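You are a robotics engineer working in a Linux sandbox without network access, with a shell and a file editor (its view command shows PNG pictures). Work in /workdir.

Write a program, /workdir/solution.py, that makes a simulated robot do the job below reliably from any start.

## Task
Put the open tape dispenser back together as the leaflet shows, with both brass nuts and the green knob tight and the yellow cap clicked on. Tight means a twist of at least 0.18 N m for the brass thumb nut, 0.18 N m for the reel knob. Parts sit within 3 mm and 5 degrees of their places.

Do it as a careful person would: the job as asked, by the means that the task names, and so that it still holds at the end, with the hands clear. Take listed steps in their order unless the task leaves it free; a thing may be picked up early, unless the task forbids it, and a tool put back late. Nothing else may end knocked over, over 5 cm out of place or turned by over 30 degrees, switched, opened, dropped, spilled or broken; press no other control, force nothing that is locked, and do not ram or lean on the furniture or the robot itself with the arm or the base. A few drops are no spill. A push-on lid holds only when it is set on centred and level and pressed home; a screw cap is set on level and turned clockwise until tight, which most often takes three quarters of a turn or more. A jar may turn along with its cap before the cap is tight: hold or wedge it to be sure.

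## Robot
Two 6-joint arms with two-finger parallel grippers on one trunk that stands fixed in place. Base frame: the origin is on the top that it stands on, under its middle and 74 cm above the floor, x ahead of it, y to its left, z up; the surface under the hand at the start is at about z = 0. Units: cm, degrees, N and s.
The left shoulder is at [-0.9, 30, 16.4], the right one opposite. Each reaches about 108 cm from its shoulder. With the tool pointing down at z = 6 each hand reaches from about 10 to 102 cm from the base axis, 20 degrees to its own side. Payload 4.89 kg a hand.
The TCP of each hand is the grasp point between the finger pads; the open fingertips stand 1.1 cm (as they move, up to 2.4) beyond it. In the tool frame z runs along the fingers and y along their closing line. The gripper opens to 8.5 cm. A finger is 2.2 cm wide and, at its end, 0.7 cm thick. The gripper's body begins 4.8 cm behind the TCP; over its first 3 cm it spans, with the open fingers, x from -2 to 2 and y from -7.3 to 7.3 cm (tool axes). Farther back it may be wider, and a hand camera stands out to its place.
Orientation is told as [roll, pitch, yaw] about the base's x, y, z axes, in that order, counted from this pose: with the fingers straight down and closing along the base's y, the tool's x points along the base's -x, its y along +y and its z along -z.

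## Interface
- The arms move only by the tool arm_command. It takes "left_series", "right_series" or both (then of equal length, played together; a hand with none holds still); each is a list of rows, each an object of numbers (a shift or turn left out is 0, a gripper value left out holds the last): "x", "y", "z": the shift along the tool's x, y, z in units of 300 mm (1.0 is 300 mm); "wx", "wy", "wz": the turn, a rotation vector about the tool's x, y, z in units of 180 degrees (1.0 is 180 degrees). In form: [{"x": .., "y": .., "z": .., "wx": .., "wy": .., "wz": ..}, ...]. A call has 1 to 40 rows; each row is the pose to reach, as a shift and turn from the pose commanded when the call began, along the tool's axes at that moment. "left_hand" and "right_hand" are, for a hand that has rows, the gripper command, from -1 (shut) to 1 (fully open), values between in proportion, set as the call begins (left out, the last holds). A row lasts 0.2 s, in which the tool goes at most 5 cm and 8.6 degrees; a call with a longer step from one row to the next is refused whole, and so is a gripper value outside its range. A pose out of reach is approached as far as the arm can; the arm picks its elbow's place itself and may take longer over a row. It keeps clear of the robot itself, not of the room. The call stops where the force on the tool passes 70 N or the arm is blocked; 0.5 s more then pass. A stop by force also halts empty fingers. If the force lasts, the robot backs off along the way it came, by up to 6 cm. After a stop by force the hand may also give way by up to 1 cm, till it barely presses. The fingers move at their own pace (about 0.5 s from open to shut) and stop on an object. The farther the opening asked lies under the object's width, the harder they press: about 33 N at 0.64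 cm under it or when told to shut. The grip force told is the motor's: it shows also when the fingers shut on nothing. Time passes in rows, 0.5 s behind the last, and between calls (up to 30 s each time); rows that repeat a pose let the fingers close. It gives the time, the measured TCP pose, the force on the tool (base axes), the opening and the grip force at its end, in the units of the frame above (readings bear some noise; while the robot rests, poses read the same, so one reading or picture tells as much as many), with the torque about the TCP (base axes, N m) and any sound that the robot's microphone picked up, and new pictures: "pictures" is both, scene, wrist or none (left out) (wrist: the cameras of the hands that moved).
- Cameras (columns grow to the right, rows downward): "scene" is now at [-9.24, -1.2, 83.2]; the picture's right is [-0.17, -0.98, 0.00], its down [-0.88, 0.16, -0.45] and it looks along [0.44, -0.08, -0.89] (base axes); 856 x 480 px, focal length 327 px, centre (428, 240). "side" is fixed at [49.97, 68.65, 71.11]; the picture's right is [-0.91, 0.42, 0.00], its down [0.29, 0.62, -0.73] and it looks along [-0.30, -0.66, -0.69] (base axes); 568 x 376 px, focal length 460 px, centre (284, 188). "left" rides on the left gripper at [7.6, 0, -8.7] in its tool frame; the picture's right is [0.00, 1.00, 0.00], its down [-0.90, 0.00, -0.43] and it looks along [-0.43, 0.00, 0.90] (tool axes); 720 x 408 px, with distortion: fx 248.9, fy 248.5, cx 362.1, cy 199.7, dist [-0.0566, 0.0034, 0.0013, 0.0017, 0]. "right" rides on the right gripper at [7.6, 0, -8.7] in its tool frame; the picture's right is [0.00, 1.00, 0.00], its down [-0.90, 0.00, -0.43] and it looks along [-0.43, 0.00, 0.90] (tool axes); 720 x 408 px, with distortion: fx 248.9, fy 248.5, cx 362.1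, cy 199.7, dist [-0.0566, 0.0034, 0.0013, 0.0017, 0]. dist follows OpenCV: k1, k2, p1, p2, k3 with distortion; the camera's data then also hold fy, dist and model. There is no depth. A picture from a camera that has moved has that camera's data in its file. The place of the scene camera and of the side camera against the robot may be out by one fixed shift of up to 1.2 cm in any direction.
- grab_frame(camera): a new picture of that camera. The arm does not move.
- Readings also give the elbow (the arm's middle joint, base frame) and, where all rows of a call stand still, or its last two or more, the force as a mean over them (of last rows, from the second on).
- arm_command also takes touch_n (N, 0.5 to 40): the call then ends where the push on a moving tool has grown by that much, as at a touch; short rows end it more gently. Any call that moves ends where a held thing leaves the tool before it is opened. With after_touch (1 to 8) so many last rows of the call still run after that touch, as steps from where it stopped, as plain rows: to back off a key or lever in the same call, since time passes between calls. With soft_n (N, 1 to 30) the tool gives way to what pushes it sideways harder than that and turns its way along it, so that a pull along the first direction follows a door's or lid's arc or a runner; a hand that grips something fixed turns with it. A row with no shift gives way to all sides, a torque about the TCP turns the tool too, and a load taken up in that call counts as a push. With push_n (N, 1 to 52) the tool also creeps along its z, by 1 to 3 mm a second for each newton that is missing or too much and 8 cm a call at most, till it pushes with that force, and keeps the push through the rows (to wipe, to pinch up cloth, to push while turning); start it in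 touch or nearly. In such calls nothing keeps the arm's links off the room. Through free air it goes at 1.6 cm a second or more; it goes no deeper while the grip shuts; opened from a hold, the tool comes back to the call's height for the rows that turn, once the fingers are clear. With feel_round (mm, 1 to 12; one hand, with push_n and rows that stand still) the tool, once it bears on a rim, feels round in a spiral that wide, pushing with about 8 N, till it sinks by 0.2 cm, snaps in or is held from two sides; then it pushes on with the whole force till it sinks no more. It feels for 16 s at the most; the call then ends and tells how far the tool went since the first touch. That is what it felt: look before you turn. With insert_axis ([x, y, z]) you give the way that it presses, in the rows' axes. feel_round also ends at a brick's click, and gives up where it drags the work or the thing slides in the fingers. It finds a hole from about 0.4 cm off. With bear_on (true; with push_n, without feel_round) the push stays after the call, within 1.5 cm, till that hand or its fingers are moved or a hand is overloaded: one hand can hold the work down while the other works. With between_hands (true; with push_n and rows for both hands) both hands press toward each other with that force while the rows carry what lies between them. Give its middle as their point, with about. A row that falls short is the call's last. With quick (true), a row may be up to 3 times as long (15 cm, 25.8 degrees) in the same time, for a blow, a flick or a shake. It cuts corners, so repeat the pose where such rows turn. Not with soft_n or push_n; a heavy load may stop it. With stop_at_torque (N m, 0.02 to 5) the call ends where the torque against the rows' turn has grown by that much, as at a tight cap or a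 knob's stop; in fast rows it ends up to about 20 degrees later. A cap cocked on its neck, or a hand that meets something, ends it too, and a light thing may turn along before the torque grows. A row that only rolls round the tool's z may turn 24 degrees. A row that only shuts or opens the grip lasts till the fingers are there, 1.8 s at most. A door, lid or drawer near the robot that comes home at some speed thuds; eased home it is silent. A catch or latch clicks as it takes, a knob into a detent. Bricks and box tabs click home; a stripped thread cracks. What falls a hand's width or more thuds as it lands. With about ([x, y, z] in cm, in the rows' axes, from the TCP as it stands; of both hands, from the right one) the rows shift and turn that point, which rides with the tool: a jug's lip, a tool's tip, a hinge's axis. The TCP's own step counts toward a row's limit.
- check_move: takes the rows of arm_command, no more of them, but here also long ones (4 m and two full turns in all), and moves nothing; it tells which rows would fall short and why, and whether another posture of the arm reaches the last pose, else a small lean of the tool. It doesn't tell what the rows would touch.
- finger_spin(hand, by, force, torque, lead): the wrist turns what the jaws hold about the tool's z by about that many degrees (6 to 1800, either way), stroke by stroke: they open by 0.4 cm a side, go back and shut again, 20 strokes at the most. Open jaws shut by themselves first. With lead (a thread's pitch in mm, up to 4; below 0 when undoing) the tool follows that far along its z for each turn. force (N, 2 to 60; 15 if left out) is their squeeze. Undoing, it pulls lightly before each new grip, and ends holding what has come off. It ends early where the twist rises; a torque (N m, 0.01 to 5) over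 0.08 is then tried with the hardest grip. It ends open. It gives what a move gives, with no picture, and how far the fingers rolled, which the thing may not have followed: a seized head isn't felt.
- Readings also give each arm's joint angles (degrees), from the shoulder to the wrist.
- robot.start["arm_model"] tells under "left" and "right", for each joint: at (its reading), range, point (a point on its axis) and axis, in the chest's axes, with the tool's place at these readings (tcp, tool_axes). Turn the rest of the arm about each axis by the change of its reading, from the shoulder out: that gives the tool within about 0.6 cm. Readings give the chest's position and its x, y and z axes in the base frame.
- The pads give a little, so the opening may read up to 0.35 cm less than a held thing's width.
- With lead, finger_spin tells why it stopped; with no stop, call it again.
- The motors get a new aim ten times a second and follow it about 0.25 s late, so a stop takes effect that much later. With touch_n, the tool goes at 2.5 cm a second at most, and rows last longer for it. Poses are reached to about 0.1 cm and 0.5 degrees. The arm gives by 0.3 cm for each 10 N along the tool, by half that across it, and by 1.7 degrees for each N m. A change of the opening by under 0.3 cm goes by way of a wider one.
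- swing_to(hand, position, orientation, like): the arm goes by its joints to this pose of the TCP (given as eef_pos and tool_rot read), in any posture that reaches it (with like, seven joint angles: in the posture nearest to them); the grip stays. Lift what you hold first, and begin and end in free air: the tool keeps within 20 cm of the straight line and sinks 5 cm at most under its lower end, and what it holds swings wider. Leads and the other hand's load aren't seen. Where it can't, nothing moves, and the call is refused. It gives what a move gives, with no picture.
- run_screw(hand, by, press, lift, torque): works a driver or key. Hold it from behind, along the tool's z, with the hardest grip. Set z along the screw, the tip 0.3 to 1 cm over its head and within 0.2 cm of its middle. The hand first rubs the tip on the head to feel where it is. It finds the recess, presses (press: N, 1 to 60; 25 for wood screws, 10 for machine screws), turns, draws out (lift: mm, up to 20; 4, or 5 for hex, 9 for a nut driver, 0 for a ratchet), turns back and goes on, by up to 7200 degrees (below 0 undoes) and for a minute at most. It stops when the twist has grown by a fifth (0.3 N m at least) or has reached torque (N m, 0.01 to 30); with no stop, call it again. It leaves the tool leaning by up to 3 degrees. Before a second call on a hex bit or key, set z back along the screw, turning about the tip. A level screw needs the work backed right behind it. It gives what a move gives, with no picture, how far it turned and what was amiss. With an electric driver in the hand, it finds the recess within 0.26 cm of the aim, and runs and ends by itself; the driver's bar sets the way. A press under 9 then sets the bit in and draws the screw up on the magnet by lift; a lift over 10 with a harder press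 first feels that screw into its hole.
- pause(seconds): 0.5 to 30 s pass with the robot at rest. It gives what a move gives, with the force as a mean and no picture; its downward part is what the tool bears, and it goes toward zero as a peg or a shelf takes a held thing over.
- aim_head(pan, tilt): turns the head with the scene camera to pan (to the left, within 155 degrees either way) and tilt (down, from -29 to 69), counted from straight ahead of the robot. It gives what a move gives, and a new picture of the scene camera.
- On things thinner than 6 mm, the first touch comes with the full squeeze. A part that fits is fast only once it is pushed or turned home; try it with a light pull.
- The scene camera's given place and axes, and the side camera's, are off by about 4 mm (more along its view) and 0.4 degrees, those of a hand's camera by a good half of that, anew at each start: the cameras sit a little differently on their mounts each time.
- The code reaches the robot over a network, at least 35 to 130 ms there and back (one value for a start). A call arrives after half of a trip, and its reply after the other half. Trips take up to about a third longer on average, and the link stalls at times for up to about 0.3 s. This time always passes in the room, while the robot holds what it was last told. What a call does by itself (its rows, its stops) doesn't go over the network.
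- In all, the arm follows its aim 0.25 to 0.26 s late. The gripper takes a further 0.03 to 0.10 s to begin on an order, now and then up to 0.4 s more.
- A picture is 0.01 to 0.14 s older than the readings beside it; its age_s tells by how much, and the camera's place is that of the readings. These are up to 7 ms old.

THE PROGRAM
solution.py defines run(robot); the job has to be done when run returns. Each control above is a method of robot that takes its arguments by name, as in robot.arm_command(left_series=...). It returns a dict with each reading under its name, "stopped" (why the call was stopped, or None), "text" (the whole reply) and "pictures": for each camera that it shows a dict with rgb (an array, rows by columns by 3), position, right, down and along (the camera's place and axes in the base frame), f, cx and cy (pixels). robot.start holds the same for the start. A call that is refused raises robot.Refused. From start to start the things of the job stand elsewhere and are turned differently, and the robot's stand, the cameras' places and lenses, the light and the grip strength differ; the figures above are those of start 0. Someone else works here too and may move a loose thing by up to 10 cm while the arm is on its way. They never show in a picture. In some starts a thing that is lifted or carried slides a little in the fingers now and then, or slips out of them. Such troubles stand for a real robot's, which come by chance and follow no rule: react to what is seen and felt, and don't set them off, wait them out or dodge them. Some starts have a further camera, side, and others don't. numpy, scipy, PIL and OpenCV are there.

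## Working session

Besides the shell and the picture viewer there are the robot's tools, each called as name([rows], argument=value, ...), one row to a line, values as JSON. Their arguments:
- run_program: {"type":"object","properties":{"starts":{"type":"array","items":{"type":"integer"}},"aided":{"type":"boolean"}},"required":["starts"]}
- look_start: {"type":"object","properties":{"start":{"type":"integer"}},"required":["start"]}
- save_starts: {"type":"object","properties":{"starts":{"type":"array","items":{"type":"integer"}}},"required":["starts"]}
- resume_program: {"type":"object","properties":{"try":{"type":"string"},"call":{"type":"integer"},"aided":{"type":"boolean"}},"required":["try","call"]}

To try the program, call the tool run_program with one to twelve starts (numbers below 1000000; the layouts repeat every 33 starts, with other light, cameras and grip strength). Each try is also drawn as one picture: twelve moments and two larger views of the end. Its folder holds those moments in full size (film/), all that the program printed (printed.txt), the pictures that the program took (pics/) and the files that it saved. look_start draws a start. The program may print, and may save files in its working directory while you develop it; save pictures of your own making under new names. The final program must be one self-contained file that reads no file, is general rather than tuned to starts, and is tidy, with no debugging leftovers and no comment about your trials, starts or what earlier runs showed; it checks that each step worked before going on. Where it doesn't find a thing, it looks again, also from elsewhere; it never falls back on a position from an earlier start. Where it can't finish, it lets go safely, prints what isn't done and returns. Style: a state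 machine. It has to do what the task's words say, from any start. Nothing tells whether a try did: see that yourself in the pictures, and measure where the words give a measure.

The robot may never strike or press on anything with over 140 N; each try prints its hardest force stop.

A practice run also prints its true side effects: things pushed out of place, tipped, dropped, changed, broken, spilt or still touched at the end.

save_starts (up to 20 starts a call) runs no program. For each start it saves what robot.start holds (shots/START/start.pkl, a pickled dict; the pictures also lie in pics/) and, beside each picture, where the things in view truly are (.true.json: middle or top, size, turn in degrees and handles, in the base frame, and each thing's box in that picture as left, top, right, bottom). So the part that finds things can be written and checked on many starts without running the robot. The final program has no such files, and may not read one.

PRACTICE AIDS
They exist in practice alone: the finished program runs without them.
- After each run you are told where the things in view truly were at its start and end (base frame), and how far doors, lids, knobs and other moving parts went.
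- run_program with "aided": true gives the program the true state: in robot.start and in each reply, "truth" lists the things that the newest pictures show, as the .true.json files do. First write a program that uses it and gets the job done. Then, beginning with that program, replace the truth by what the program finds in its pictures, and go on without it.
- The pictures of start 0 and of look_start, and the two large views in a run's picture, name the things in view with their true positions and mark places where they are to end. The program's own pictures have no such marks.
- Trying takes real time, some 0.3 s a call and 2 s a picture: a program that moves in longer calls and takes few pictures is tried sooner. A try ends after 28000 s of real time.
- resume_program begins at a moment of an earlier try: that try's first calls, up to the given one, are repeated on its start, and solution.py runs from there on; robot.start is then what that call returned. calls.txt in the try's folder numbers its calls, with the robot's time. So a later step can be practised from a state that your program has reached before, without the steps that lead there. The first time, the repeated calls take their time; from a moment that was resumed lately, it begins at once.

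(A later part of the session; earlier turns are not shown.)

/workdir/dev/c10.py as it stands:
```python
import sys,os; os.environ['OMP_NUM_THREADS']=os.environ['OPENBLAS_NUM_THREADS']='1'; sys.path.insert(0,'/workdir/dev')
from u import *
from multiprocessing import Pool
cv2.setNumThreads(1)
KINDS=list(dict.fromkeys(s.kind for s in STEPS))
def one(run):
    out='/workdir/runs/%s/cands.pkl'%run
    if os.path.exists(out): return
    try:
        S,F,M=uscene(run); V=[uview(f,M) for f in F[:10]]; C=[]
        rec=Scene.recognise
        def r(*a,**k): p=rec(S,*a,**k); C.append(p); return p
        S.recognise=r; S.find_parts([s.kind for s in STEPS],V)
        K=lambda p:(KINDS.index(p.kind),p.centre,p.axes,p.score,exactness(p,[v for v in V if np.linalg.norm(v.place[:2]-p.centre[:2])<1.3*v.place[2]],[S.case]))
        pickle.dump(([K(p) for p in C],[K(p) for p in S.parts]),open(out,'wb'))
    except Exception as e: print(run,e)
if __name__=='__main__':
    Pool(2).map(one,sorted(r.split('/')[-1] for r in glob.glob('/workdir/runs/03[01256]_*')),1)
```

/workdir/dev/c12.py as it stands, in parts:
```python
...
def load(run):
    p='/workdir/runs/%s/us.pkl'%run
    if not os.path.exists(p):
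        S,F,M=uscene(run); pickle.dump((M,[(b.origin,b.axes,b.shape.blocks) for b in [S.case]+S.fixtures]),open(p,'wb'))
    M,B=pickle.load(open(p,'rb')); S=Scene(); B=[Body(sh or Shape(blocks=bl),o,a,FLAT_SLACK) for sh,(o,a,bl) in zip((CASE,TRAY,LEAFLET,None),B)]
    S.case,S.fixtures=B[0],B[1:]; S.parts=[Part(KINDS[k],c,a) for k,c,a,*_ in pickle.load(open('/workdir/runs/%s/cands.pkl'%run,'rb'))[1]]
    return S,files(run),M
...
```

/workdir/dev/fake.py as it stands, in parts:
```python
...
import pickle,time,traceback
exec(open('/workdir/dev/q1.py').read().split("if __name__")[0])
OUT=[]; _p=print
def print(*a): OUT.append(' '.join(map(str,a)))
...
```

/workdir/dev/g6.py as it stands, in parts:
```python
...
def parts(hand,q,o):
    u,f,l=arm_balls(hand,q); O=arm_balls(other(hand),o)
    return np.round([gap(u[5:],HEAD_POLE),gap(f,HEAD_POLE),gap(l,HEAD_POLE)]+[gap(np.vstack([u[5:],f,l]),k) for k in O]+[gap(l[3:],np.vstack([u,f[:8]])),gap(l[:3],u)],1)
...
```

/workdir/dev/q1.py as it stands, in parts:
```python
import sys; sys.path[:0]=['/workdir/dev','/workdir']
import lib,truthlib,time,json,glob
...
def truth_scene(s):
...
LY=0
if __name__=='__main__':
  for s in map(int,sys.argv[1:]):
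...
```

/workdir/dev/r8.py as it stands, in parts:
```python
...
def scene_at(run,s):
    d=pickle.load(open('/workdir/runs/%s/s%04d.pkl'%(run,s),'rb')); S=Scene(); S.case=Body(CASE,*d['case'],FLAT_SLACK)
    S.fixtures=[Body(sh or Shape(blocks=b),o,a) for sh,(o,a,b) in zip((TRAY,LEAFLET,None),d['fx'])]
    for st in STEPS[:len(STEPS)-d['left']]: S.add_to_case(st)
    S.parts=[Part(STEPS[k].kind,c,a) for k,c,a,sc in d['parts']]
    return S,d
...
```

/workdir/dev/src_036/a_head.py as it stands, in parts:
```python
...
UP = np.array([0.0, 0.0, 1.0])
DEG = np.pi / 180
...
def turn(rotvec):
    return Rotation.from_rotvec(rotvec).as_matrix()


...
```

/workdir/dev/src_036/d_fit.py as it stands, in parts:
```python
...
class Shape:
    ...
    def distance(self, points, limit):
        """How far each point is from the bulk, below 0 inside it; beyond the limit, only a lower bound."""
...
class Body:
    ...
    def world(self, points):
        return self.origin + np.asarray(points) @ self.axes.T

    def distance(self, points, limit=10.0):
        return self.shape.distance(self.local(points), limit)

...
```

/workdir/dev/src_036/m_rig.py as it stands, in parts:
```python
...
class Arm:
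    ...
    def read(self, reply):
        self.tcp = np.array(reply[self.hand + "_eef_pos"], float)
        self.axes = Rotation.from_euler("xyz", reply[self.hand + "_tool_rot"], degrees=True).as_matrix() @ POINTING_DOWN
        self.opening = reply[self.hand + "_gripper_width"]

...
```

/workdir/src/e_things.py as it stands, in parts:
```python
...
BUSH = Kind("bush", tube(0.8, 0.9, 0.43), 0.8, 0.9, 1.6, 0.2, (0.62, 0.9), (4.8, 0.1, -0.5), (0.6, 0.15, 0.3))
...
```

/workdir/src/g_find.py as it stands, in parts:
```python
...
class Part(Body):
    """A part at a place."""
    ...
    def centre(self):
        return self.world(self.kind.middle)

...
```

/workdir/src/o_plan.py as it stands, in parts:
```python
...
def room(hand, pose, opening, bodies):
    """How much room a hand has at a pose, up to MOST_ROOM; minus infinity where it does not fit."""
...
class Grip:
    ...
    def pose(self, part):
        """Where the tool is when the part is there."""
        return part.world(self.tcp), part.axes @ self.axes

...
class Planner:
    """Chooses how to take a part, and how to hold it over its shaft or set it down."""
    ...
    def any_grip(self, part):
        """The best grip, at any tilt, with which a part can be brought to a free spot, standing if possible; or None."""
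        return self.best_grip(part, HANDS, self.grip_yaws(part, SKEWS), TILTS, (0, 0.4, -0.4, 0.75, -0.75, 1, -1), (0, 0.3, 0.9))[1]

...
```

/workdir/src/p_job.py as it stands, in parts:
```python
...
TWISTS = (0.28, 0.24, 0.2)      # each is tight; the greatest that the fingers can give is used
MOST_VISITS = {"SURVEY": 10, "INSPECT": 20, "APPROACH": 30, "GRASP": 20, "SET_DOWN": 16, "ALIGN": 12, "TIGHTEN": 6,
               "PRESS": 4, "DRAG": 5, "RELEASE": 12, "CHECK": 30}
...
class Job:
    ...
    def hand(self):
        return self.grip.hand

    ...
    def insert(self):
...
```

```bash
cd /workdir && cat src/o_plan.py src/n_motion.py
```

```text
# ---------------------------------------------------------------- choosing grips

YAWS = np.arange(0, 360, 15) * DEG
TILTS = np.array([0, 12, -12, 24, -24, 32, -32, 39, -40, -46, -52]) * DEG
SKEWS = np.array([0, 15, -15, 30, -30, 90, 75, -75]) * DEG
ENDWISE = 0.9
PLAYS = (1.4, 0.8, 0.5)
FINGER_HALF_WIDTH = 1.1
ROLL_WALL = 4.45
LEAST_GAP = 2.5
MOST_ROOM, MOST_HOLD, SIGHT = 4.0, 4.5, 1.5
SPOTS = np.array([(x, y, 0.4) for x in range(16, 48, 2) for y in range(-50, 51, 2) if np.hypot(x - 6, abs(y) - 42) > 30])


@functools.lru_cache(maxsize=None)
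def hand_clouds(opening):
    """Points, in tool axes, on the faces of the fingers' ends, and on those of the rest of the hand."""
    clouds = [], []
    for low, high in gripper_boxes(opening):
        is_end = high[2] > fingertip(opening) - 2
        high[2] += is_end * (fingertip(max(opening - 1.6, 1.2)) - fingertip(opening))     # they reach out as they shut
        counts = ((high - low) / (0.45 if is_end else 1.3)).astype(int) + 2
        grid = np.stack(np.meshgrid(*map(np.linspace, low, high, counts)), -1)
        clouds[not is_end].append(grid[((grid == low) | (grid == high)).any(-1) & (grid[..., 2] > -14)])
    return np.vstack(clouds[0]), np.vstack(clouds[1])


def room(hand, pose, opening, bodies):
    """How much room a hand has at a pose, up to MOST_ROOM; minus infinity where it does not fit."""
    ends, rest = (pose[0] + cloud @ pose[1].T for cloud in hand_clouds(round(opening, 1)))
    least = room_distance(ends + 0.45 * UP, bodies, 1).min()
    if least < 0.15 or room_distance(ends, bodies, 0).min() < -0.1:
        return -np.inf
    arm = np.vstack(arm_balls(hand, stance_of(hand, *pose))[1:])[:-len(HAND_BALLS)]
    least = min(least, room_distance(rest, bodies, 2).min() / 1.5, rest[:, 2].min() / 1.5,
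                (np.minimum(room_distance(arm[:, :3], bodies), arm[:, 2]) - arm[:, 3]).min() / 2)
    return 5 * min(least, 0.6) + min(least, 1.0) if least > 0.15 else -np.inf


def best_of(options, rate, most):
    """Of (worth, option) pairs, the best sum of worth and merit, with its outcome.

    `rate` gives an option's merit, which never exceeds `most`, and its outcome.
    """
    best = (-np.inf, None)
    for worth, option in sorted(options, key=lambda pair: -pair[0]):
        if worth + most <= best[0]:
            break
        merit, outcome = rate(option)
        if worth + merit > best[0]:
            best = (worth + merit, outcome)
    return best


class Grip:
    """How a hand holds a part: the tool's pose in the part's frame, and the opening that frees it."""

    def __init__(self, hand, part, pose, opening):
        self.hand, self.kind, self.opening = hand, part.kind, opening
        self.tcp, self.axes = part.local(pose[0]), part.axes.T @ pose[1]
        self.endwise = self.kind.rolls and abs(self.axes[2, 1]) > ENDWISE

    def pose(self, part):
        """Where the tool is when the part is there."""
        return part.world(self.tcp), part.axes @ self.axes

    def part(self, tcp, axes):
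        """Where the part is when the tool is there."""
        return Part(self.kind, tcp + axes @ self.axes.T @ (self.kind.middle - self.tcp), axes @ self.axes.T)

    def hover(self, part):
        """The pose over the grip from which the hand measures the part's place."""
        tcp, axes = self.pose(part)
        return np.array([*tcp[:2], max(part.centre[2] + part.kind.height / 2 + 4.6, 7.9)]), axes

    def resting_tilts(self):
        """The tool's tilt for setting the part down as near upright as can be, and the part's tilt afterwards."""
        if self.endwise:
            return 0.0, np.pi / 2
        kind = self.kind
        up = self.axes[2] if kind.one_way else -self.axes[2] * np.sign(self.axes[2, 2])
        slant = np.arctan2(-up[0], -up[2])
        if not kind.rolls:
            tilt = np.clip(slant, TILTS.min(), TILTS.max())
            return tilt, 0.0 if abs(slant - tilt) < 66 * DEG else ON_ITS_RIM[HUB]
        rights_itself = max(0.8 * (np.arctan2(kind.shape.posts[0, 2], kind.height / 2) - 25 * DEG), 0)
        ways = [(max(abs(slant) - rights_itself, min(abs(slant), 25 * DEG)), 0.0), (abs(slant) - np.pi / 2, np.pi / 2),
                (abs(slant) - np.pi, np.pi)]
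        return next((np.sign(slant) * tilt, rest) for tilt, rest in ways if -53 * DEG < np.sign(slant) * tilt < 41 * DEG)


class Planner:
    """Chooses how to take a part, and how to hold it over its shaft or set it down."""

    def __init__(self, scene):
        self.scene = scene
        self.failures = []      # hands and poses that did not work out, each with the angle within which others won't

    def ease(self, hand, pose):
        """How easily an arm takes a pose; minus infinity if it cannot."""
        stance = stance_of(hand, *pose)
        if not in_range(stance) or any(hand == that and np.linalg.norm(pose[0] - tcp) < 3 and angle_between(pose[1], axes) < angle
                                       for that, (tcp, axes), angle in self.failures):
            return -np.inf
        clear = min(robot_gap(hand, stance + [0, 0, rise, 0, 0, 0]) for rise in (0, 7, 14))
        return min(clear, 4) - 4 - 0.3 * abs(stance[5]) - 0.02 * stance[1] if clear > LEAST_GAP else -np.inf

    def grip_yaws(self, part, skews=(0.0,)):
        """The tool's yaws at which the pads lie flat on a part, or turn it by these angles as they shut."""
        if part.tipped or part.kind is BAR:
            return np.add.outer([0, np.pi], skews if part.tipped else 0).ravel() + np.arctan2(*part.lengthwise[1::-1])
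        return YAWS + np.arctan2(*self.scene.case.axes[1::-1, 0])

    def grips(self, hand, part, axes, offsets=(0.0,), rises=(0.0,)):
        """The grips with these tool axes, each with how well it holds, up to MOST_HOLD."""
        kind, (width, low, high) = part.kind, part.handle
        line = part.world(np.linspace(low, high, 21)[:, None] * UP) + (kind is ROLL) * ROLL_WALL * axes[:, 1]
        lowest = max(float(self.scene.floor(part.centre)) + 0.15, part.origin[2] + kind.hold if part.upright else
                     max(line[:, 2].mean() - 1.0, part.centre[2] - kind.rise(part.tilt) + 0.15))
        skew = min(abs(part.lengthwise @ axes[:, 1]), 1.0)
        if kind.rolls and skew > ENDWISE:
            width, skew = kind.height, np.sqrt(1 - skew ** 2)
        if skew > 0.55:
            return
        for offset, rise in itertools.product(offsets, rises):
            middle = line[line[:, 2] >= min(lowest, line[:, 2].max())].mean(0) + offset * axes[:, 0]
            tip = middle + axes[:, 2] * (lowest + rise + FINGER_HALF_WIDTH * abs(axes[2, 0]) - middle[2]) / axes[2, 2]
            across, _, along = ((line - tip) @ axes).T
            contact = (high - low) * np.mean((np.abs(across) < FINGER_HALF_WIDTH) & (along < 0))
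            tip = tip + (kind is BAR) * 6 * offset * part.lengthwise     # the bar can be held anywhere along it
            for play in PLAYS if contact > 0.3 else ():
                yield (2 * min(contact, 1.2) + 1.5 * play - 1.5 * offset ** 2 - 0.3 * rise - 4 * skew,
                       Grip(hand, part, (tip - fingertip(width) * axes[:, 2], axes), width + play + 3.2 * skew))

    def best_grip(self, part, hands, yaws, tilts, offsets=(0.0,), rises=(0.0,)):
        """The merit and the best of these grips that leaves room and sight, and lets the part be set down well."""
        bodies, options = self.scene.bodies(part.centre, 16, part) + [part] * (part.kind is HUB), []
        for hand, yaw, tilt in itertools.product(hands, yaws, tilts):
            axes = tool_axes(yaw, tilt)
            grip = Grip(hand, part, (part.centre - 2 * axes[:, 2], axes), 0)
            end_tilt, rest = grip.resting_tilts()
            sight = in_sight(part.centre + part.kind.rise(part.tilt) * UP, grip.hover(part), [self.scene.case])
            options.append((self.ease(hand, grip.pose(part)) + SIGHT * sight - 4 * rest - abs(tilt) - abs(end_tilt), (hand, axes)))

        def rate(grip):
            pose = grip.pose(part)
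            merit = room(grip.hand, pose, grip.opening, bodies)
            return (merit if merit > -np.inf and self.ease(grip.hand, pose) > -np.inf else -np.inf), grip
        return best_of(options, lambda option: best_of(self.grips(option[0], part, option[1], offsets, rises), rate, MOST_ROOM),
                       MOST_HOLD + MOST_ROOM)

    def straight_grip(self, part, step):
        """The best grip from straight above with which an upright part can go on its shaft, or None."""
        options = [self.best_grip(part, [hand], self.grip_yaws(part), [0.0]) for hand in HANDS if part.upright]
        return best_of(options, lambda grip: (self.seating(grip, step)[0], grip), MOST_ROOM)[1]

    def any_grip(self, part):
        """The best grip, at any tilt, with which a part can be brought to a free spot, standing if possible; or None."""
        return self.best_grip(part, HANDS, self.grip_yaws(part, SKEWS), TILTS, (0, 0.4, -0.4, 0.75, -0.75, 1, -1), (0, 0.3, 0.9))[1]

    def dragging(self, part):
        """How shut fingertips can be set on top of a part (None if they cannot), and its way into freer room."""
        bodies, options = [ROBOT_FEET, *self.scene.bodies(part.centre, 16, part)], []
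        points, floor = part.world(part.shape.points), float(self.scene.floor(part.centre))
        top = np.array([*part.centre[:2], points[:, 2].max()])
        way = max(3.5 * RING, key=lambda way: sum(
            np.log(max(room_distance(points * [1, 1, 0] + share * way + (floor + height) * UP, bodies).min(), 0.001))
            for share, height in itertools.product((0.15, 0.4, 0.7, 1), (0.5, 3))))
        for hand, yaw, tilt in itertools.product(HANDS, YAWS, TILTS):
            axes = tool_axes(yaw, tilt)
            tcp = top - fingertip(0) * axes[:, 2] + np.sign(round(axes[2, 0], 3)) * FINGER_HALF_WIDTH * axes[:, 0]
            ease = min(self.ease(hand, (place, axes)) for place in (tcp, tcp + way))
            options.append((ease - 2 * abs(tilt), Grip(hand, part, (tcp, axes), 0)))

        def rate(grip):
            tcp, axes = grip.pose(part)
            return min(room(grip.hand, (tcp + share * way, axes), 0, bodies) for share in (0, 0.5, 1)), grip
        return best_of(options, rate, MOST_ROOM)[1], way

    def seating(self, grip, step):
        """The merit and the turn against the case with which a held part best goes on its shaft."""
        bodies, options = [self.scene.case, *self.scene.fixtures[1:]], []
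        for yaw in (0, np.pi) if step.kind is BAR else YAWS - np.arctan2(grip.axes[1, 0], grip.axes[0, 0]):
            pose = grip.pose(self.scene.seated(step, yaw))
            room_to_spin = -abs(stance_of(grip.hand, *pose)[5] - 30 * DEG) if step.pitch_mm else 0
            options.append((self.ease(grip.hand, pose) + room_to_spin, (pose, yaw)))
        return best_of(options, lambda option: (room(grip.hand, option[0], grip.opening, bodies), option[1]), MOST_ROOM)

    def resting_place(self, grip, part):
        """The tool's pose for setting a held part down on a free spot of the bench, or None."""
        kind, tilt, options = grip.kind, grip.resting_tilts()[0], []
        bodies = self.scene.bodies(part.centre, np.inf, part)
        worths = np.minimum(room_distance(SPOTS, bodies) - kind.radius, 7) - np.linalg.norm(SPOTS - part.centre, axis=1) / 15
        for index, yaw in itertools.product(np.argsort(-worths)[:40:5], YAWS[::2]):
            axes = tool_axes(yaw, tilt)
            held = grip.part(np.zeros(3), axes)
            tcp = Part.resting(kind, SPOTS[index], 0, 0, held.tilt).centre - held.centre
            tcp[2] = max(tcp[2], 0.1 - (hand_clouds(kind.width)[0] @ axes[2]).min())
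            options.append((worths[index] + self.ease(grip.hand, (tcp, axes)), (tcp, axes)))
        return best_of(options, lambda pose: (room(grip.hand, pose, grip.opening, bodies), pose), MOST_ROOM)[1]


# ---------------------------------------------------------------- finding a way

SURE_GAP = 2.8
TALLEST_THING, TALLEST_LOOSE_PART = 11.4, 5.5
PARKING = [np.array([azimuth * DEG, 44.0, 42.0, np.pi / 2, 0, 0]) for azimuth in (50, 90, 125, 160)]
PARKED_BALLS = {hand: [np.vstack(arm_balls(hand, stance)) for stance in PARKING[2:]] for hand in HANDS}


class NoWay(Exception):
    """An arm cannot get where it is asked to."""


def robot_gap(hand, stance, other_stance=None):
    """How far an arm stays from itself, the head's pole and the other arm (parked, if no stance is given)."""
    if not in_range(stance):
        return -9.0
    upper, fore, lower = arm_balls(hand, stance)
    moving = np.vstack([upper[5:], fore, lower])
    parked = PARKED_BALLS[other(hand)] if other_stance is None else [np.vstack(arm_balls(other(hand), other_stance))]
    return min(max(gap(moving, balls) for balls in parked), gap(moving, HEAD_POLE),
               gap(lower[3:], np.vstack([upper, fore[:8]])), gap(lower[:3], upper))


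def covering_balls(part, tcp, axes):
    """Balls, in tool axes, that cover a held part."""
    points = (part.world(part.shape.points[::4]) - tcp) @ axes
    return np.column_stack([points, np.full(len(points), 0.3)])


class Mover:
    """Moves the arms through free air: over all loose things, and clear of the robot and the fixtures."""

    def __init__(self, rig, solids):
        self.rig, self.solids = rig, solids
        self.load = {hand: np.zeros((0, 4)) for hand in HANDS}

    def balls(self, hand, stance, opening):
        """Balls that cover the forearm, the hand and its load."""
        tcp, axes = pose_of(hand, stance)
        tips = [[0, side * (opening / 2 + 0.4), z, radius] for side in (1, -1) for z, radius in ((1.2, 1.3), (-2, 2.4))]
        carried = np.vstack([tips, self.load[hand]])
        return np.vstack([*arm_balls(hand, stance)[1:], np.column_stack([tcp + carried[:, :3] @ axes.T, carried[:, 3]])])

    def air_gap(self, hand, stance, opening, level=TALLEST_THING):
        """How far an arm and its load stay from the solids and above a level."""
        balls = self.balls(hand, stance, opening)
        return (np.minimum(room_distance(balls[:, :3], self.solids), balls[:, 2] - level) - balls[:, 3]).min()

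    def route(self, hand, goal, opening, other_stance):
        """Stances that lead to the goal, first up, then across and then down; None if there are none."""
        start = self.rig.arms[hand].stance
        at_ends = min(SURE_GAP, robot_gap(hand, start, other_stance), robot_gap(hand, goal, other_stance))
        needs = (1.3, at_ends - 0.3), (0.3, at_ends - 1.2)
        lowest = [(self.balls(hand, stance, opening) @ [0, 0, 1, -1]).min() for stance in (start, goal)]
        for (air_need, robot_need), height, reach, upright in itertools.product(needs, (1.4, 6, 12, 19), (0, 42, 54), (False, True)):
            first, last = (stance + [0, 0, max(TALLEST_THING + height - z, 0), 0, 0, 0] for stance, z in zip((start, goal), lowest))
            between = [np.array([stance[0], reach or stance[1], stance[2], *((np.pi / 2, 0) if upright else stance[3:5]), stance[5]])
                       for stance in (first, last)]
            corners = [start, first, *between, last, goal]
            legs = [sweep(a, b, hand) if np.abs(a - b).max() > 1e-6 else [] for a, b in zip(corners, corners[1:])]
            if (all(self.air_gap(hand, stance, opening) > air_need for stance in sum(legs[1:4], []))
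                    and all(robot_gap(hand, stance, other_stance) > robot_need for stance in sum(legs, []))):
                return sum(legs, []) or [goal]
        return None

    def play(self, hand, stances, opening=None, settle=0):
        poses = [pose_of(hand, stance) for stance in stances]
        reply = self.rig.follow({hand: poses + poses[-1:] * settle}, {hand: opening})
        if "(row 1: the arm would meet" in reply["text"]:
            self.back_off(hand)
        if not reply["complete"]:
            raise NoWay(reply["stopped"] or "out of reach")

    def back_off(self, hand):
        """Gently shifts a hand whose arm has come too near the robot to where it has more room."""
        (tcp, axes), idle = self.rig.arms[hand].aim, self.rig.arms[other(hand)].stance
        poses = [(tcp + 2 * way + 0.5 * UP, axes) for way in RING]
        self.line(hand, max(poses, key=lambda pose: robot_gap(hand, stance_of(hand, *pose), idle)), shift=0.5, touch_n=5)

    def travel(self, hand, pose, opening=None, onward=(), settle=2):
        """Takes a hand to a pose, first parking the other arm out of the way of that and the onward poses."""
        arm, idle = self.rig.arms[hand], self.rig.arms[other(hand)]
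        goals, width = [stance_of(hand, *each) for each in (pose, *onward)], max(arm.opening, opening or 0)
        places = sorted((place for place in PARKING if robot_gap(idle.hand, place, arm.stance) > 2),
                        key=lambda place: abs(place[0] - idle.stance[0])) + [idle.stance]
        gaps = [min(SURE_GAP, *(robot_gap(hand, goal, place) for goal in goals)) for place in places]
        for choice in np.argsort(-np.round(gaps, 1), kind="stable"):
            way = gaps[choice] > 0 and self.route(hand, goals[0], width, places[choice])
            if way and not np.allclose(places[choice], idle.stance, atol=0.1):
                retreat = self.route(idle.hand, places[choice], idle.opening, arm.stance)
                if not retreat:
                    continue
                self.play(idle.hand, retreat)
            if way:
                return self.play(hand, way, opening, settle)
        raise NoWay("no free way")

    def line(self, hand, pose, opening=None, settle=0, shift=ROW_SHIFT, **options):
        """Moves a hand along a straight line, without any check."""
        poses = straight(self.rig.arms[hand].aim, pose, shift)
        return self.rig.follow({hand: poses + poses[-1:] * settle}, {hand: opening}, **options)

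    def draw_in(self):
        """Brings both hands up and back toward their own shoulders, away from whatever stands ahead."""
        paths = {}
        for hand, arm in self.rig.arms.items():
            goal = arm.stance
            goal[1:3] = min(goal[1], 44), max(goal[2], 42)
            paths[hand] = [pose_of(hand, stance) for stance in sweep(arm.stance, goal, hand)]
        self.rig.follow(paths)

    def peek(self, hand, poses, opening=None):
        """A view from the first of these poses that the hand can reach, or None."""
        for pose in poses:
            stance = stance_of(hand, *pose)
            if robot_gap(hand, stance) > SURE_GAP and self.air_gap(hand, stance, opening or 0, TALLEST_LOOSE_PART) > 1:
                with contextlib.suppress(NoWay):
                    self.travel(hand, pose, opening)
                    return self.rig.look(hand)
        return None


def eye_poses(target, distance, yaw, tilt):
    """Tool poses from which the camera has the target above the fingers: the one asked for, then ever less like it."""
    changes = itertools.product((0, 7, 14), (0, 20, -20, 40, -40, 70, -70), (0, 25, -25))
    for farther, swing, lean in sorted(changes, key=lambda change: np.abs(change) @ [1 / 4, 1 / 40, 1 / 13]):
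        axes = tool_axes(yaw + swing * DEG, tilt + lean * DEG)
        yield target - axes @ (CAMERA_PLACE + (distance + farther) * unit(np.array([-0.24, 0, 1]))), axes


def in_sight(point, pose, bodies):
    """Whether the hand's camera, with the tool at this pose, sees a point past these bodies."""
    eye = pose[0] + pose[1] @ CAMERA_PLACE
    return not any(body.hides(point[None], eye)[0] for body in bodies)
```

```bash
cd /workdir && ls runs | tr '\n' ' ' | cut -c1-3000; cat > dev/w1.py <<'EOF'
import sys; sys.path[:0]=['/workdir/dev','/workdir']
exec(open('/workdir/dev/q1.py').read().split("if __name__")[0])
new=hand_clouds
src=open('/workdir/dev/src_036/o_plan.py').read()
i=src.index('@functools.lru_cache'); j=src.index('def room(')
exec(src[i:j]); old=hand_clouds
for lay in (9,26,30):
    S=truth_scene(lay)[0]
    for p in S.parts:
        if p.kind is BUSH and p.tipped:
            for dy in range(0,360,45):
                q=Part(p.kind,p.centre,turn(dy*DEG*UP)@p.axes); S.parts[S.parts.index(p)]=q
                pts=q.world(q.shape.points)
                res=[]
                for hc in (old,new):
                    hand_clouds=hc; g=Planner(S).any_grip(q); res.append(None if g is None else (g.hand,round(g.opening,1)))
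                print(lay,p.centre,round(p.tilt/DEG),dy,'pen %.2f'%S.fixtures[0].distance(pts).min(),res,flush=True)
                S.parts[S.parts.index(q)]=p
EOF
timeout 550 python dev/w1.py
```

```text
003_start0 004_start0 005_start0 006_start0 006_start1 006_start17 006_start26 006_start3 006_start9 007_start10 008_start10 009_start10 010_start10 011_start10 012_start10 013_start10 014_start10 015_start10 016_start10 017_start10 018_start10 019_start10 020_start10 021_start10 022_start10 023_start33 023_start36 023_start38 023_start40 023_start42 023_start44 023_start50 023_start51 023_start52 023_start54 023_start59 023_start63 024_start0 024_start10 024_start2 025_start10 026_start0 026_start11 026_start17 026_start18 026_start19 026_start21 026_start26 026_start3 026_start30 026_start5 026_start7 026_start9 027_start17 027_start18 027_start19 027_start21 027_start26 027_start30 028_start17 028_start18 028_start26 029_start18 029_start19 029_start26 030_start34 030_start39 030_start45 030_start53 030_start58 030_start61 030_start62 030_start92 031_start70 031_start74 031_start79 031_start80 031_start81 031_start82 031_start88 031_start89 031_start90 031_start93 031_start97 031_start98 032_start101 032_start102 032_start104 032_start105 032_start106 032_start108 032_start109 032_start110 032_start115 032_start117 032_start123 032_start99 033_start115 034_start115 035_start132 035_start133 035_start136 035_start137 035_start140 035_start141 035_start144 035_start145 035_start146 035_start147 035_start148 035_start149 036_start150 036_start151 036_start152 036_start153 036_start154 036_start155 036_start156 036_start157 036_start158 036_start159 036_start160 036_start161 037_start150 038_start150 039_start150 040_start150 041_start150 
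9 [44.5 37.8  0.8] 41 0 pen -0.14 [('left', np.float64(4.0)), ('left', np.float64(4.0))]
9 [44.5 37.8  0.8] 41 45 pen -0.13 [('left', np.float64(3.5)), ('left', np.float64(3.5))]
9 [44.5 37.8  0.8] 41 90 pen -0.25 [('left', np.float64(4.0)), ('left', np.float64(4.0))]
9 [44.5 37.8  0.8] 41 135 pen -0.08 [('left', np.float64(3.4)), None]
9 [44.5 37.8  0.8] 41 180 pen -0.19 [('left', np.float64(4.0)), ('left', np.float64(4.0))]
9 [44.5 37.8  0.8] 41 225 pen -0.19 [('left', np.float64(3.5)), ('left', np.float64(3.5))]
9 [44.5 37.8  0.8] 41 270 pen -0.06 [('left', np.float64(4.0)), ('left', np.float64(4.0))]
9 [44.5 37.8  0.8] 41 315 pen -0.25 [('left', np.float64(3.4)), ('left', np.float64(3.1))]
26 [39.5  8.9  0.8] 43 0 pen -0.09 [('right', np.float64(4.1)), None]
26 [39.5  8.9  0.8] 43 45 pen -0.17 [('left', np.float64(4.1)), ('left', np.float64(4.1))]
26 [39.5  8.9  0.8] 43 90 pen -0.22 [('left', np.float64(3.6)), ('left', np.float64(3.6))]
26 [39.5  8.9  0.8] 43 135 pen -0.09 [('left', np.float64(4.1)), ('left', np.float64(3.2))]
26 [39.5  8.9  0.8] 43 180 pen -0.25 [('right', np.float64(4.1)), None]
26 [39.5  8.9  0.8] 43 225 pen -0.12 [('left', np.float64(3.0)), ('left', np.float64(4.1))]
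26 [39.5  8.9  0.8] 43 270 pen -0.10 [('left', np.float64(3.6)), ('left', np.float64(3.6))]
26 [39.5  8.9  0.8] 43 315 pen -0.25 [('left', np.float64(4.1)), ('left', np.float64(3.2))]
30 [44.4 17.4  0.9] 43 0 pen -0.23 [('left', np.float64(4.1)), ('left', np.float64(4.1))]
30 [44.4 17.4  0.9] 43 45 pen -0.02 [('left', np.float64(3.6)), ('left', np.float64(3.6))]
30 [44.4 17.4  0.9] 43 90 pen -0.23 [('left', np.float64(4.1)), ('left', np.float64(4.1))]
30 [44.4 17.4  0.9] 43 135 pen -0.24 [None, None]
30 [44.4 17.4  0.9] 43 180 pen -0.07 [('left', np.float64(4.1)), ('left', np.float64(4.1))]
30 [44.4 17.4  0.9] 43 225 pen -0.12 [('left', np.float64(3.6)), ('left', np.float64(3.0))]
30 [44.4 17.4  0.9] 43 270 pen -0.12 [('left', np.float64(4.1)), ('left', np.float64(4.1))]
30 [44.4 17.4  0.9] 43 315 pen -0.23 [None, None]
```

```bash
cd /workdir && sed -n 40,80p dev/lib.py | cut -c1-240; cat dev/c14.py | cut -c1-240; ls runs/030_start92 | head; grep -n "inspect\|INSPECT" runs/030_start92/log.txt runs/029_start26/log.txt runs/035_start141/log.txt runs/032_start108/log.txt runs/027_start30/log.txt | head -20 | cut -c1-200; cat dev/rec.py | cut -c1-240
```

```text
def survey(g,run):
    F=sorted(glob.glob('/workdir/runs/%s/v*.pkl'%run))[:18]; M={h:np.zeros(6) for h in g['HANDS']}
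    V=[getview(g,f,M) for f in F]; c=g['find_case'](g['CASE'],V[:10]); fx=g['find_fixtures'](V[:10],c)
    for h in g['HANDS']: g['adjust']([c],[v for v in V[10:] if v.hand==h],(12,8,5,3,2,1.5,1.5),calibrate=[h])
    return V,c,fx
def cached(g,run):
    p='/workdir/runs/%s/cache.pkl'%run
    if not os.path.exists(p):
        V,c,fx=survey(g,run); pickle.dump(dict(M={v.hand:v.mount for v in V},B=[(b.origin,b.axes,b.shape.blocks) for b in [c]+fx]),open(p,'wb'))
    d=pickle.load(open(p,'rb')); V=[getview(g,f,d['M']) for f in sorted(glob.glob('/workdir/runs/%s/v*.pkl'%run))[:18]]
    B=[g['Body'](g[n] if n else g['Shape'](blocks=bl),o,a,g['FLAT_SLACK']) for n,(o,a,bl) in zip(('CASE','TRAY','LEAFLET',None),d['B'])]
    return V,B[0],B[1:]

def short(k): return kind_of(k.name)
def scene(g,run):
    V,c,fx=cached(g,run); S=g['Scene'](); S.case,S.fixtures=c,fx; p='/workdir/runs/%s/parts.pkl'%run; K={short(s.kind):s.kind for s in g['STEPS']}
    if not os.path.exists(p):
        S.find_parts([s.kind for s in g['STEPS']],V[:10]); pickle.dump([(short(q.kind),q.centre,q.axes) for q in S.parts],open(p,'wb'))
    S.parts=[g['Part'](K[k],c_,a) for k,c_,a in pickle.load(open(p,'rb'))]
    return S,V
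import sys,time,re; sys.path.insert(0,'/workdir/dev')
from c12 import *
def cases():
    for f in sorted(glob.glob('/workdir/runs/0[23]*/log.txt')):
        run=f.split('/')[-2]; n=0
        if run<'027': continue
        for m in re.finditer(r'## (\d+) \d+ INSPECT (bush|feed).*\n((?:[ v].*\n)*)# inspect (\d+) \[([^\]]*)\] (\S+) (\S+)',open(f).read()):
            idx=[int(x) for x in re.findall(r'^view (\d+)',m[3],re.M)]
            if float(m[7])>0.3 and n<4 and all(os.path.exists('/workdir/runs/%s/v%03d.pkl'%(run,i)) for i in idx): n+=1; yield run,int(m[1]),m[2],idx,np.array(m[5].split(),float),re.findall(r'true (\[.*?\] tilt \d+)',m[3])[:1]
def one(c):
    run,s,k,idx,ctr,tr=c; S,d=scene_at(run,s); V=views(run,idx); kind=BUSH if k=='bush' else FEED
    a=S.recognise(kind,ctr[:2],0,V,True); b=S.recognise(LOOK_ALIKES[kind][0],a.centre[:2],0,V); m=lambda p:exactness(p,V,[S.case])+0.3*p.score
    return '%s %d %s | rival %.2f tilt %.0f lead %.2f %s'%(run,s,tell(a),b.score,b.tilt/DEG,m(a)-m(b),tr)
if __name__=='__main__':
    for o in Pool(2).imap(one,list(cases())): print(o)
calls.txt
film.png
log.txt
printed.txt
s0000.pkl
s0041.pkl
s0044.pkl
s0050.pkl
s0052.pkl
s0058.pkl
runs/030_start92/log.txt:88:## 67 170 INSPECT bush on the feed shaft
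runs/030_start92/log.txt:98:# inspect 4 [39.53  8.95  0.76] 41.85 0.63
runs/030_start92/log.txt:531:## 324 947 INSPECT reel flange on the spindle
runs/030_start92/log.txt:541:# inspect 4 [ 21.06 -41.38   0.75] 0.0 0.88
runs/029_start26/log.txt:87:## 66 161 INSPECT bush on the feed shaft
runs/029_start26/log.txt:97:# inspect 4 [39.58  8.88  0.74] 41.71 0.64
runs/029_start26/log.txt:238:## 152 358 INSPECT sleeve on the feed-side stud
runs/029_start26/log.txt:247:# inspect 4 [47.6  -0.93  0.77] 90.0 -0.04
runs/029_start26/log.txt:275:## 182 450 INSPECT sleeve on the feed-side stud
runs/029_start26/log.txt:284:# inspect 4 [43.89 -2.32  2.  ] 0.0 0.43
runs/029_start26/log.txt:498:## 329 1126 INSPECT guide spool on the guide shaft
runs/029_start26/log.txt:513:# inspect 6 [16.06  8.09  1.95] 0.0 0.82
runs/029_start26/log.txt:590:## 388 1309 INSPECT cap on the guide shaft
runs/029_start26/log.txt:599:# inspect 4 [ 36.55 -19.92   0.8 ] 90.0 -0.36
runs/029_start26/log.txt:621:## 414 1368 INSPECT cap on the guide shaft
runs/029_start26/log.txt:630:# inspect 4 [ 33.6  -22.89   0.75] 0.0 0.83
runs/029_start26/log.txt:847:## 550 1646 INSPECT tape roll on the spindle
runs/029_start26/log.txt:856:# inspect 4 [ 39.97 -27.61   1.  ] 0.0 0.91
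runs/029_start26/log.txt:895:## 579 1740 INSPECT reel flange on the spindle
runs/029_start26/log.txt:904:# inspect 4 [ 21.08 -41.43   0.75] 0.0 0.87
# ---- development recorder
import pickle, time, json
np.set_printoptions(suppress=True,precision=2,linewidth=200)
_log=open('log.txt','w',buffering=1); _print=print
def print(*a,**k):
    _print(*a,**k,file=_log)
    if not str(a[0]).startswith((' ','view','#')): _print(*a,**k)
_look=Rig.look; _n=[0]; T0=time.time(); _J=[None]
def _note(self,*a):
    _J[0]=self
    a=[round(float(x),2) if isinstance(x,(float,np.floating)) else x for x in a]
    if isinstance(a[0],State):
        print('##',_c[0],round(getattr(self.rig,'t',0)),a[0].name,self.steps and self.step)
        try:
            sc=self.scene; K=lambda p:p and ([s.kind for s in STEPS].index(p.kind),p.centre,p.axes,p.score)
            pickle.dump(dict(state=a[0].name,left=len(self.steps),mounts={h:x.mount for h,x in self.rig.arms.items()},case=sc.case and (sc.case.origin,sc.case.axes),fx=sc and [(b.origin,b.axes,b.shape.blocks) for b in sc.fixtures],parts=sc 
        except Exception as e: print('# nostate',e)
    else: print('#',*a)
Job.note=_note
def look(self,hand):
    box={}
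    g=self.robot.grab_frame
    class P:
        def grab_frame(s,camera):
            box['r']=g(camera=camera); return box['r']
    rob=self.robot; self.robot=P()
    try: v=_look(self,hand)
    finally: self.robot=rob
    _c[0]+=1
    r=box['r']; p=dict(r['pictures'][hand]); p['rgb']=cv2.imencode('.png',p['rgb'])[1]
    pickle.dump(dict(hand=hand,pic=p,truth=r.get('truth'),mount=self.arms[hand].mount.copy(),arms={h:(a.tcp,a.axes,a.opening,a.aim) for h,a in self.arms.items()},t=getattr(self,'t',0)),open('v%03d.pkl'%_n[0],'wb'))
    J=_J[0]; tr=''
    if J and J.part is not None and J.steps and r.get('truth'):
        c=J.held().centre if J.holding else J.part.centre; w=J.part.kind.name.split()[-1 if J.part.kind not in (PINCH,FEED) else 0]
        T=sorted([t for t in r['truth'] if w in t['name'].split()],key=lambda t:np.linalg.norm(t['centre']-c))
        if T: tr='true %s tilt %s off(tool) %s'%(T[0]['centre'],T[0]['tilt'],(T[0]['centre']-c)@self.arms[hand].axes)
    print('view',_n[0],hand,tr); v.n=_n[0]; _n[0]+=1
    return v
Rig.look=look
_call=Rig.call; _c=[0]
def call(self,control,**a):
    rob=self.robot; box={}
    class P:
        def __getattr__(s,n):
            def f(**k):
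                box['r']=getattr(rob,n)(**k); return box['r']
            return f
    self.robot=P()
    try: return _call(self,control,**a)
    finally:
        self.robot=rob; _c[0]+=1
        if 'r' in box:
            r=box['r']; self.t=r['time']
            hs=[h for h in HANDS if h+'_series' in a] or [a.get('hand','left')]
            opt={k:(round(v,2) if isinstance(v,float) else v) for k,v in a.items() if not k.endswith('_series')}
            extra=[l for l in r['text'].split('\n') if not l.startswith(('time','left_','right_','chest','head','truth')) and 'allow a turn' not in l]
            for h in hs:
                A=self.arms[h]
                print('  %.1f %s%s n%d %s -> %s %s F%s T%s w%.2f g%.0f %s'%(r["time"],"" if control=="arm_command" else control+" ",h[0],len(a.get(h+'_series',[])),opt,A.tcp,r[h+'_tool_rot'],np.array(r[h+'_force']),np.array(r[h+'_ft_torque'
Rig.call=callgrep: runs/032_start108/log.txt: No such file or directory
```

```bash
cd /workdir && cat dev/c12.py | head -20 | cut -c1-260; cat dev/u.py | head -30 | cut -c1-260
```

```text
import sys; sys.path.insert(0,'/workdir/dev')
from c10 import *
def load(run):
    p='/workdir/runs/%s/us.pkl'%run
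    if not os.path.exists(p):
        S,F,M=uscene(run); pickle.dump((M,[(b.origin,b.axes,b.shape.blocks) for b in [S.case]+S.fixtures]),open(p,'wb'))
    M,B=pickle.load(open(p,'rb')); S=Scene(); B=[Body(sh or Shape(blocks=bl),o,a,FLAT_SLACK) for sh,(o,a,bl) in zip((CASE,TRAY,LEAFLET,None),B)]
    S.case,S.fixtures=B[0],B[1:]; S.parts=[Part(KINDS[k],c,a) for k,c,a,*_ in pickle.load(open('/workdir/runs/%s/cands.pkl'%run,'rb'))[1]]
    return S,files(run),M
RUNS=sorted(f.split('/')[-2] for f in glob.glob('/workdir/runs/*/cands.pkl'))
def one(run):
    S,F,M=load(run); V=[uview(f,M) for f in F[:10]]; out=[]; G=Part.rate.__globals__; cf=G['colour_fit']
    for p in S.parts:
        box=[]
        G['colour_fit']=lambda k,c,l=1:(box.append((tone(c),cf(k,c,l))),cf(k,c,l))[1]
        p.rate([v for v in V if np.linalg.norm(v.place[:2]-p.centre[:2])<1.3*v.place[2]],[S.case])
        out.append((lib.short(p.kind),run,round(p.tilt/DEG),*box[0],p.score))
    G['colour_fit']=cf
    return out
if __name__=='__main__':
# views of unaided runs without the recorder
import sys,json,glob; sys.path.insert(0,'/workdir/dev')
from r8 import *
import lib
TOCAM=np.array([[0,1,0],[-0.903,0,-0.43],[-0.43,0,0.903]])
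def files(run): return [f for f in sorted(glob.glob('/workdir/runs/%s/pics/*.json'%run)) if '/000_' not in f and f.endswith(('left.json','right.json'))]
def uview(f,M,w=0.6):
    p=json.load(open(f)); p['rgb']=cv2.imread(f[:-4]+'png')[...,::-1].copy(); h=f.split('_')[-1][:-5]
    ax=Rotation.from_matrix(np.stack([p['right'],p['down'],p['along']],1)@TOCAM).as_matrix(); tcp=p['position']-ax@CAMERA_PLACE
    v=View(h,p,M[h],w,np.vstack([HEAD_POLE+[0,0,0,1.5],*arm_balls(h,stance_of(h,tcp,ax))[:2]])); v.tcp,v.ax,v.n=tcp,ax,f.split('/')[-1][:3]; return v
def uscene(run,done=0):
    F=files(run); M={h:np.zeros(6) for h in HANDS}; V=[uview(f,M) for f in F[:18]]; S=Scene(); S.case=find_case(CASE,V[:10]); S.fixtures=find_fixtures(V[:10],S.case)
    for h in HANDS: adjust([S.case],[v for v in V[10:] if v.hand==h],(12,8,5,3,2,1.5,1.5),calibrate=[h])
    for st in STEPS[:done]: S.add_to_case(st)
    return S,F,M
def listing(F,a,b):
    for i in range(a,min(b,len(F))):
        p=json.load(open(F[i])); ax=np.stack([p['right'],p['down'],p['along']],1)@TOCAM; print(i,F[i].split('/')[-1][:5],(p['position']-ax@CAMERA_PLACE).round(0).astype(int).tolist(),end='; ')
    print()
```

```bash
cd /workdir && grep -n "def scene_at" -A8 dev/*.py | cut -c1-300 | head -14; cat > dev/w2.py <<'EOF'
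import sys,glob,re; sys.path.insert(0,'/workdir/dev')
from r8 import *
G=room.__globals__
new=G['hand_clouds']
src=open('/workdir/dev/src_036/o_plan.py').read()
i=src.index('@functools.lru_cache'); j=src.index('def room(')
exec(src[i:j],G); old=G['hand_clouds']
def cases():
    for f in sorted(glob.glob('/workdir/runs/0[234]*/s0*.pkl')):
        run=f.split('/')[-2]
        if run<'026': continue
        d=pickle.load(open(f,'rb'))
        if d['state']=='APPROACH' and d.get('part') and abs(d['part'][2][2,2])<0.95: yield run,int(f[-8:-4])
def one(c):
    S,d=scene_at(*c); k,ce,ax,sc=d['part']; p=min((q for q in S.parts),key=lambda q:np.linalg.norm(q.centre-ce)); res=[]
    for hc in (old,new):
        G['hand_clouds']=hc; g=Planner(S).any_grip(p)
        res.append(None if g is None else (g.hand[0],round(float(g.opening),1),g.pose(p)[0].round(1).tolist(),round(np.degrees(np.arccos(-g.pose(p)[1][2,2])))))
    return '%s %s %s %d %s'%(c,p.kind.name,p.centre.round(1),p.tilt/DEG,'same' if res[0]==res[1] and res[0] else res)
if __name__=='__main__':
    from multiprocessing import Pool
    for o in Pool(2).imap(one,list(cases())): print(o,flush=True)
EOF
timeout 570 python dev/w2.py 2>&1 | cut -c1-200 | grep -v same | head -50
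```

```text
dev/r8.py:3:def scene_at(run,s):
dev/r8.py-4-    d=pickle.load(open('/workdir/runs/%s/s%04d.pkl'%(run,s),'rb')); S=Scene(); S.case=Body(CASE,*d['case'],FLAT_SLACK)
dev/r8.py-5-    S.fixtures=[Body(sh or Shape(blocks=b),o,a) for sh,(o,a,b) in zip((TRAY,LEAFLET,None),d['fx'])]
dev/r8.py-6-    for st in STEPS[:len(STEPS)-d['left']]: S.add_to_case(st)
dev/r8.py-7-    S.parts=[Part(STEPS[k].kind,c,a) for k,c,a,sc in d['parts']]
dev/r8.py-8-    return S,d
dev/r8.py-9-def views(run,idx): return [getview(globals(),'/workdir/runs/%s/v%03d.pkl'%(run,i)) for i in idx]
dev/r8.py-10-def tell(p): return '%s %s tilt %.0f yaw %.0f score %.2f'%(p.kind.name,p.centre.round(1),p.tilt/DEG,p.yaw/DEG,p.score)
dev/r8.py-11-if __name__=='__main__':
('026_start30', 67) bush [44.4 17.4  0.7] 34 [('l', 3.0, [44.4, 17.4, 3.1], 12), ('l', 3.0, [44.9, 17.4, 2.8], 12)]
('033_start115', 51) reel hub [ 39.1 -10.3   2.4] 136 [('r', 5.7, [38.5, -9.4, 6.1], 24), ('r', 5.7, [38.5, -9.5, 6.1], 32)]
('033_start115', 65) reel hub [ 38.8 -10.1   2.4] 135 [('r', 5.7, [38.3, -9.2, 6.1], 24), ('r', 5.7, [38.3, -9.2, 6.1], 32)]
('033_start115', 126) reel hub [38.6 -9.9  2.4] 136 [('r', 5.7, [38.2, -9.0, 6.1], 24), ('r', 5.7, [38.2, -9.1, 6.1], 32)]
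('034_start115', 51) reel hub [ 39.1 -10.3   2.4] 136 [('r', 5.7, [38.5, -9.4, 6.1], 24), ('r', 5.7, [38.6, -9.5, 6.1], 32)]
('035_start141', 68) bush [44.4 37.8  0.7] 33 [('l', 3.0, [45.4, 37.8, 2.8], 24), ('l', 3.0, [45.7, 37.8, 2.8], 32)]
/workdir/dev/w2.py:18: RuntimeWarning: invalid value encountered in arccos
  res.append(None if g is None else (g.hand[0],round(float(g.opening),1),g.pose(p)[0].round(1).tolist(),round(np.degrees(np.arccos(-g.pose(p)[1][2,2])))))
multiprocessing.pool.RemoteTraceback: 
"""
Traceback (most recent call last):
  File "/workdir/dev/w2.py", line 18, in one
    res.append(None if g is None else (g.hand[0],round(float(g.opening),1),g.pose(p)[0].round(1).tolist(),round(np.degrees(np.arccos(-g.pose(p)[1][2,2])))))
                                                                                                          ~~~~~^^^^^^^^^^^^^^^^^^^^^^^^^^^^^^^^^^^^^^^^^^^
ValueError: cannot convert float NaN to integer
"""

The above exception was the direct cause of the following exception:

Traceback (most recent call last):
  File "/workdir/dev/w2.py", line 22, in <module>
    for o in Pool(2).imap(one,list(cases())): print(o,flush=True)
             ~~~~~~~~~~~~^^^^^^^^^^^^^^^^^^^
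ValueError: cannot convert float NaN to integer
```

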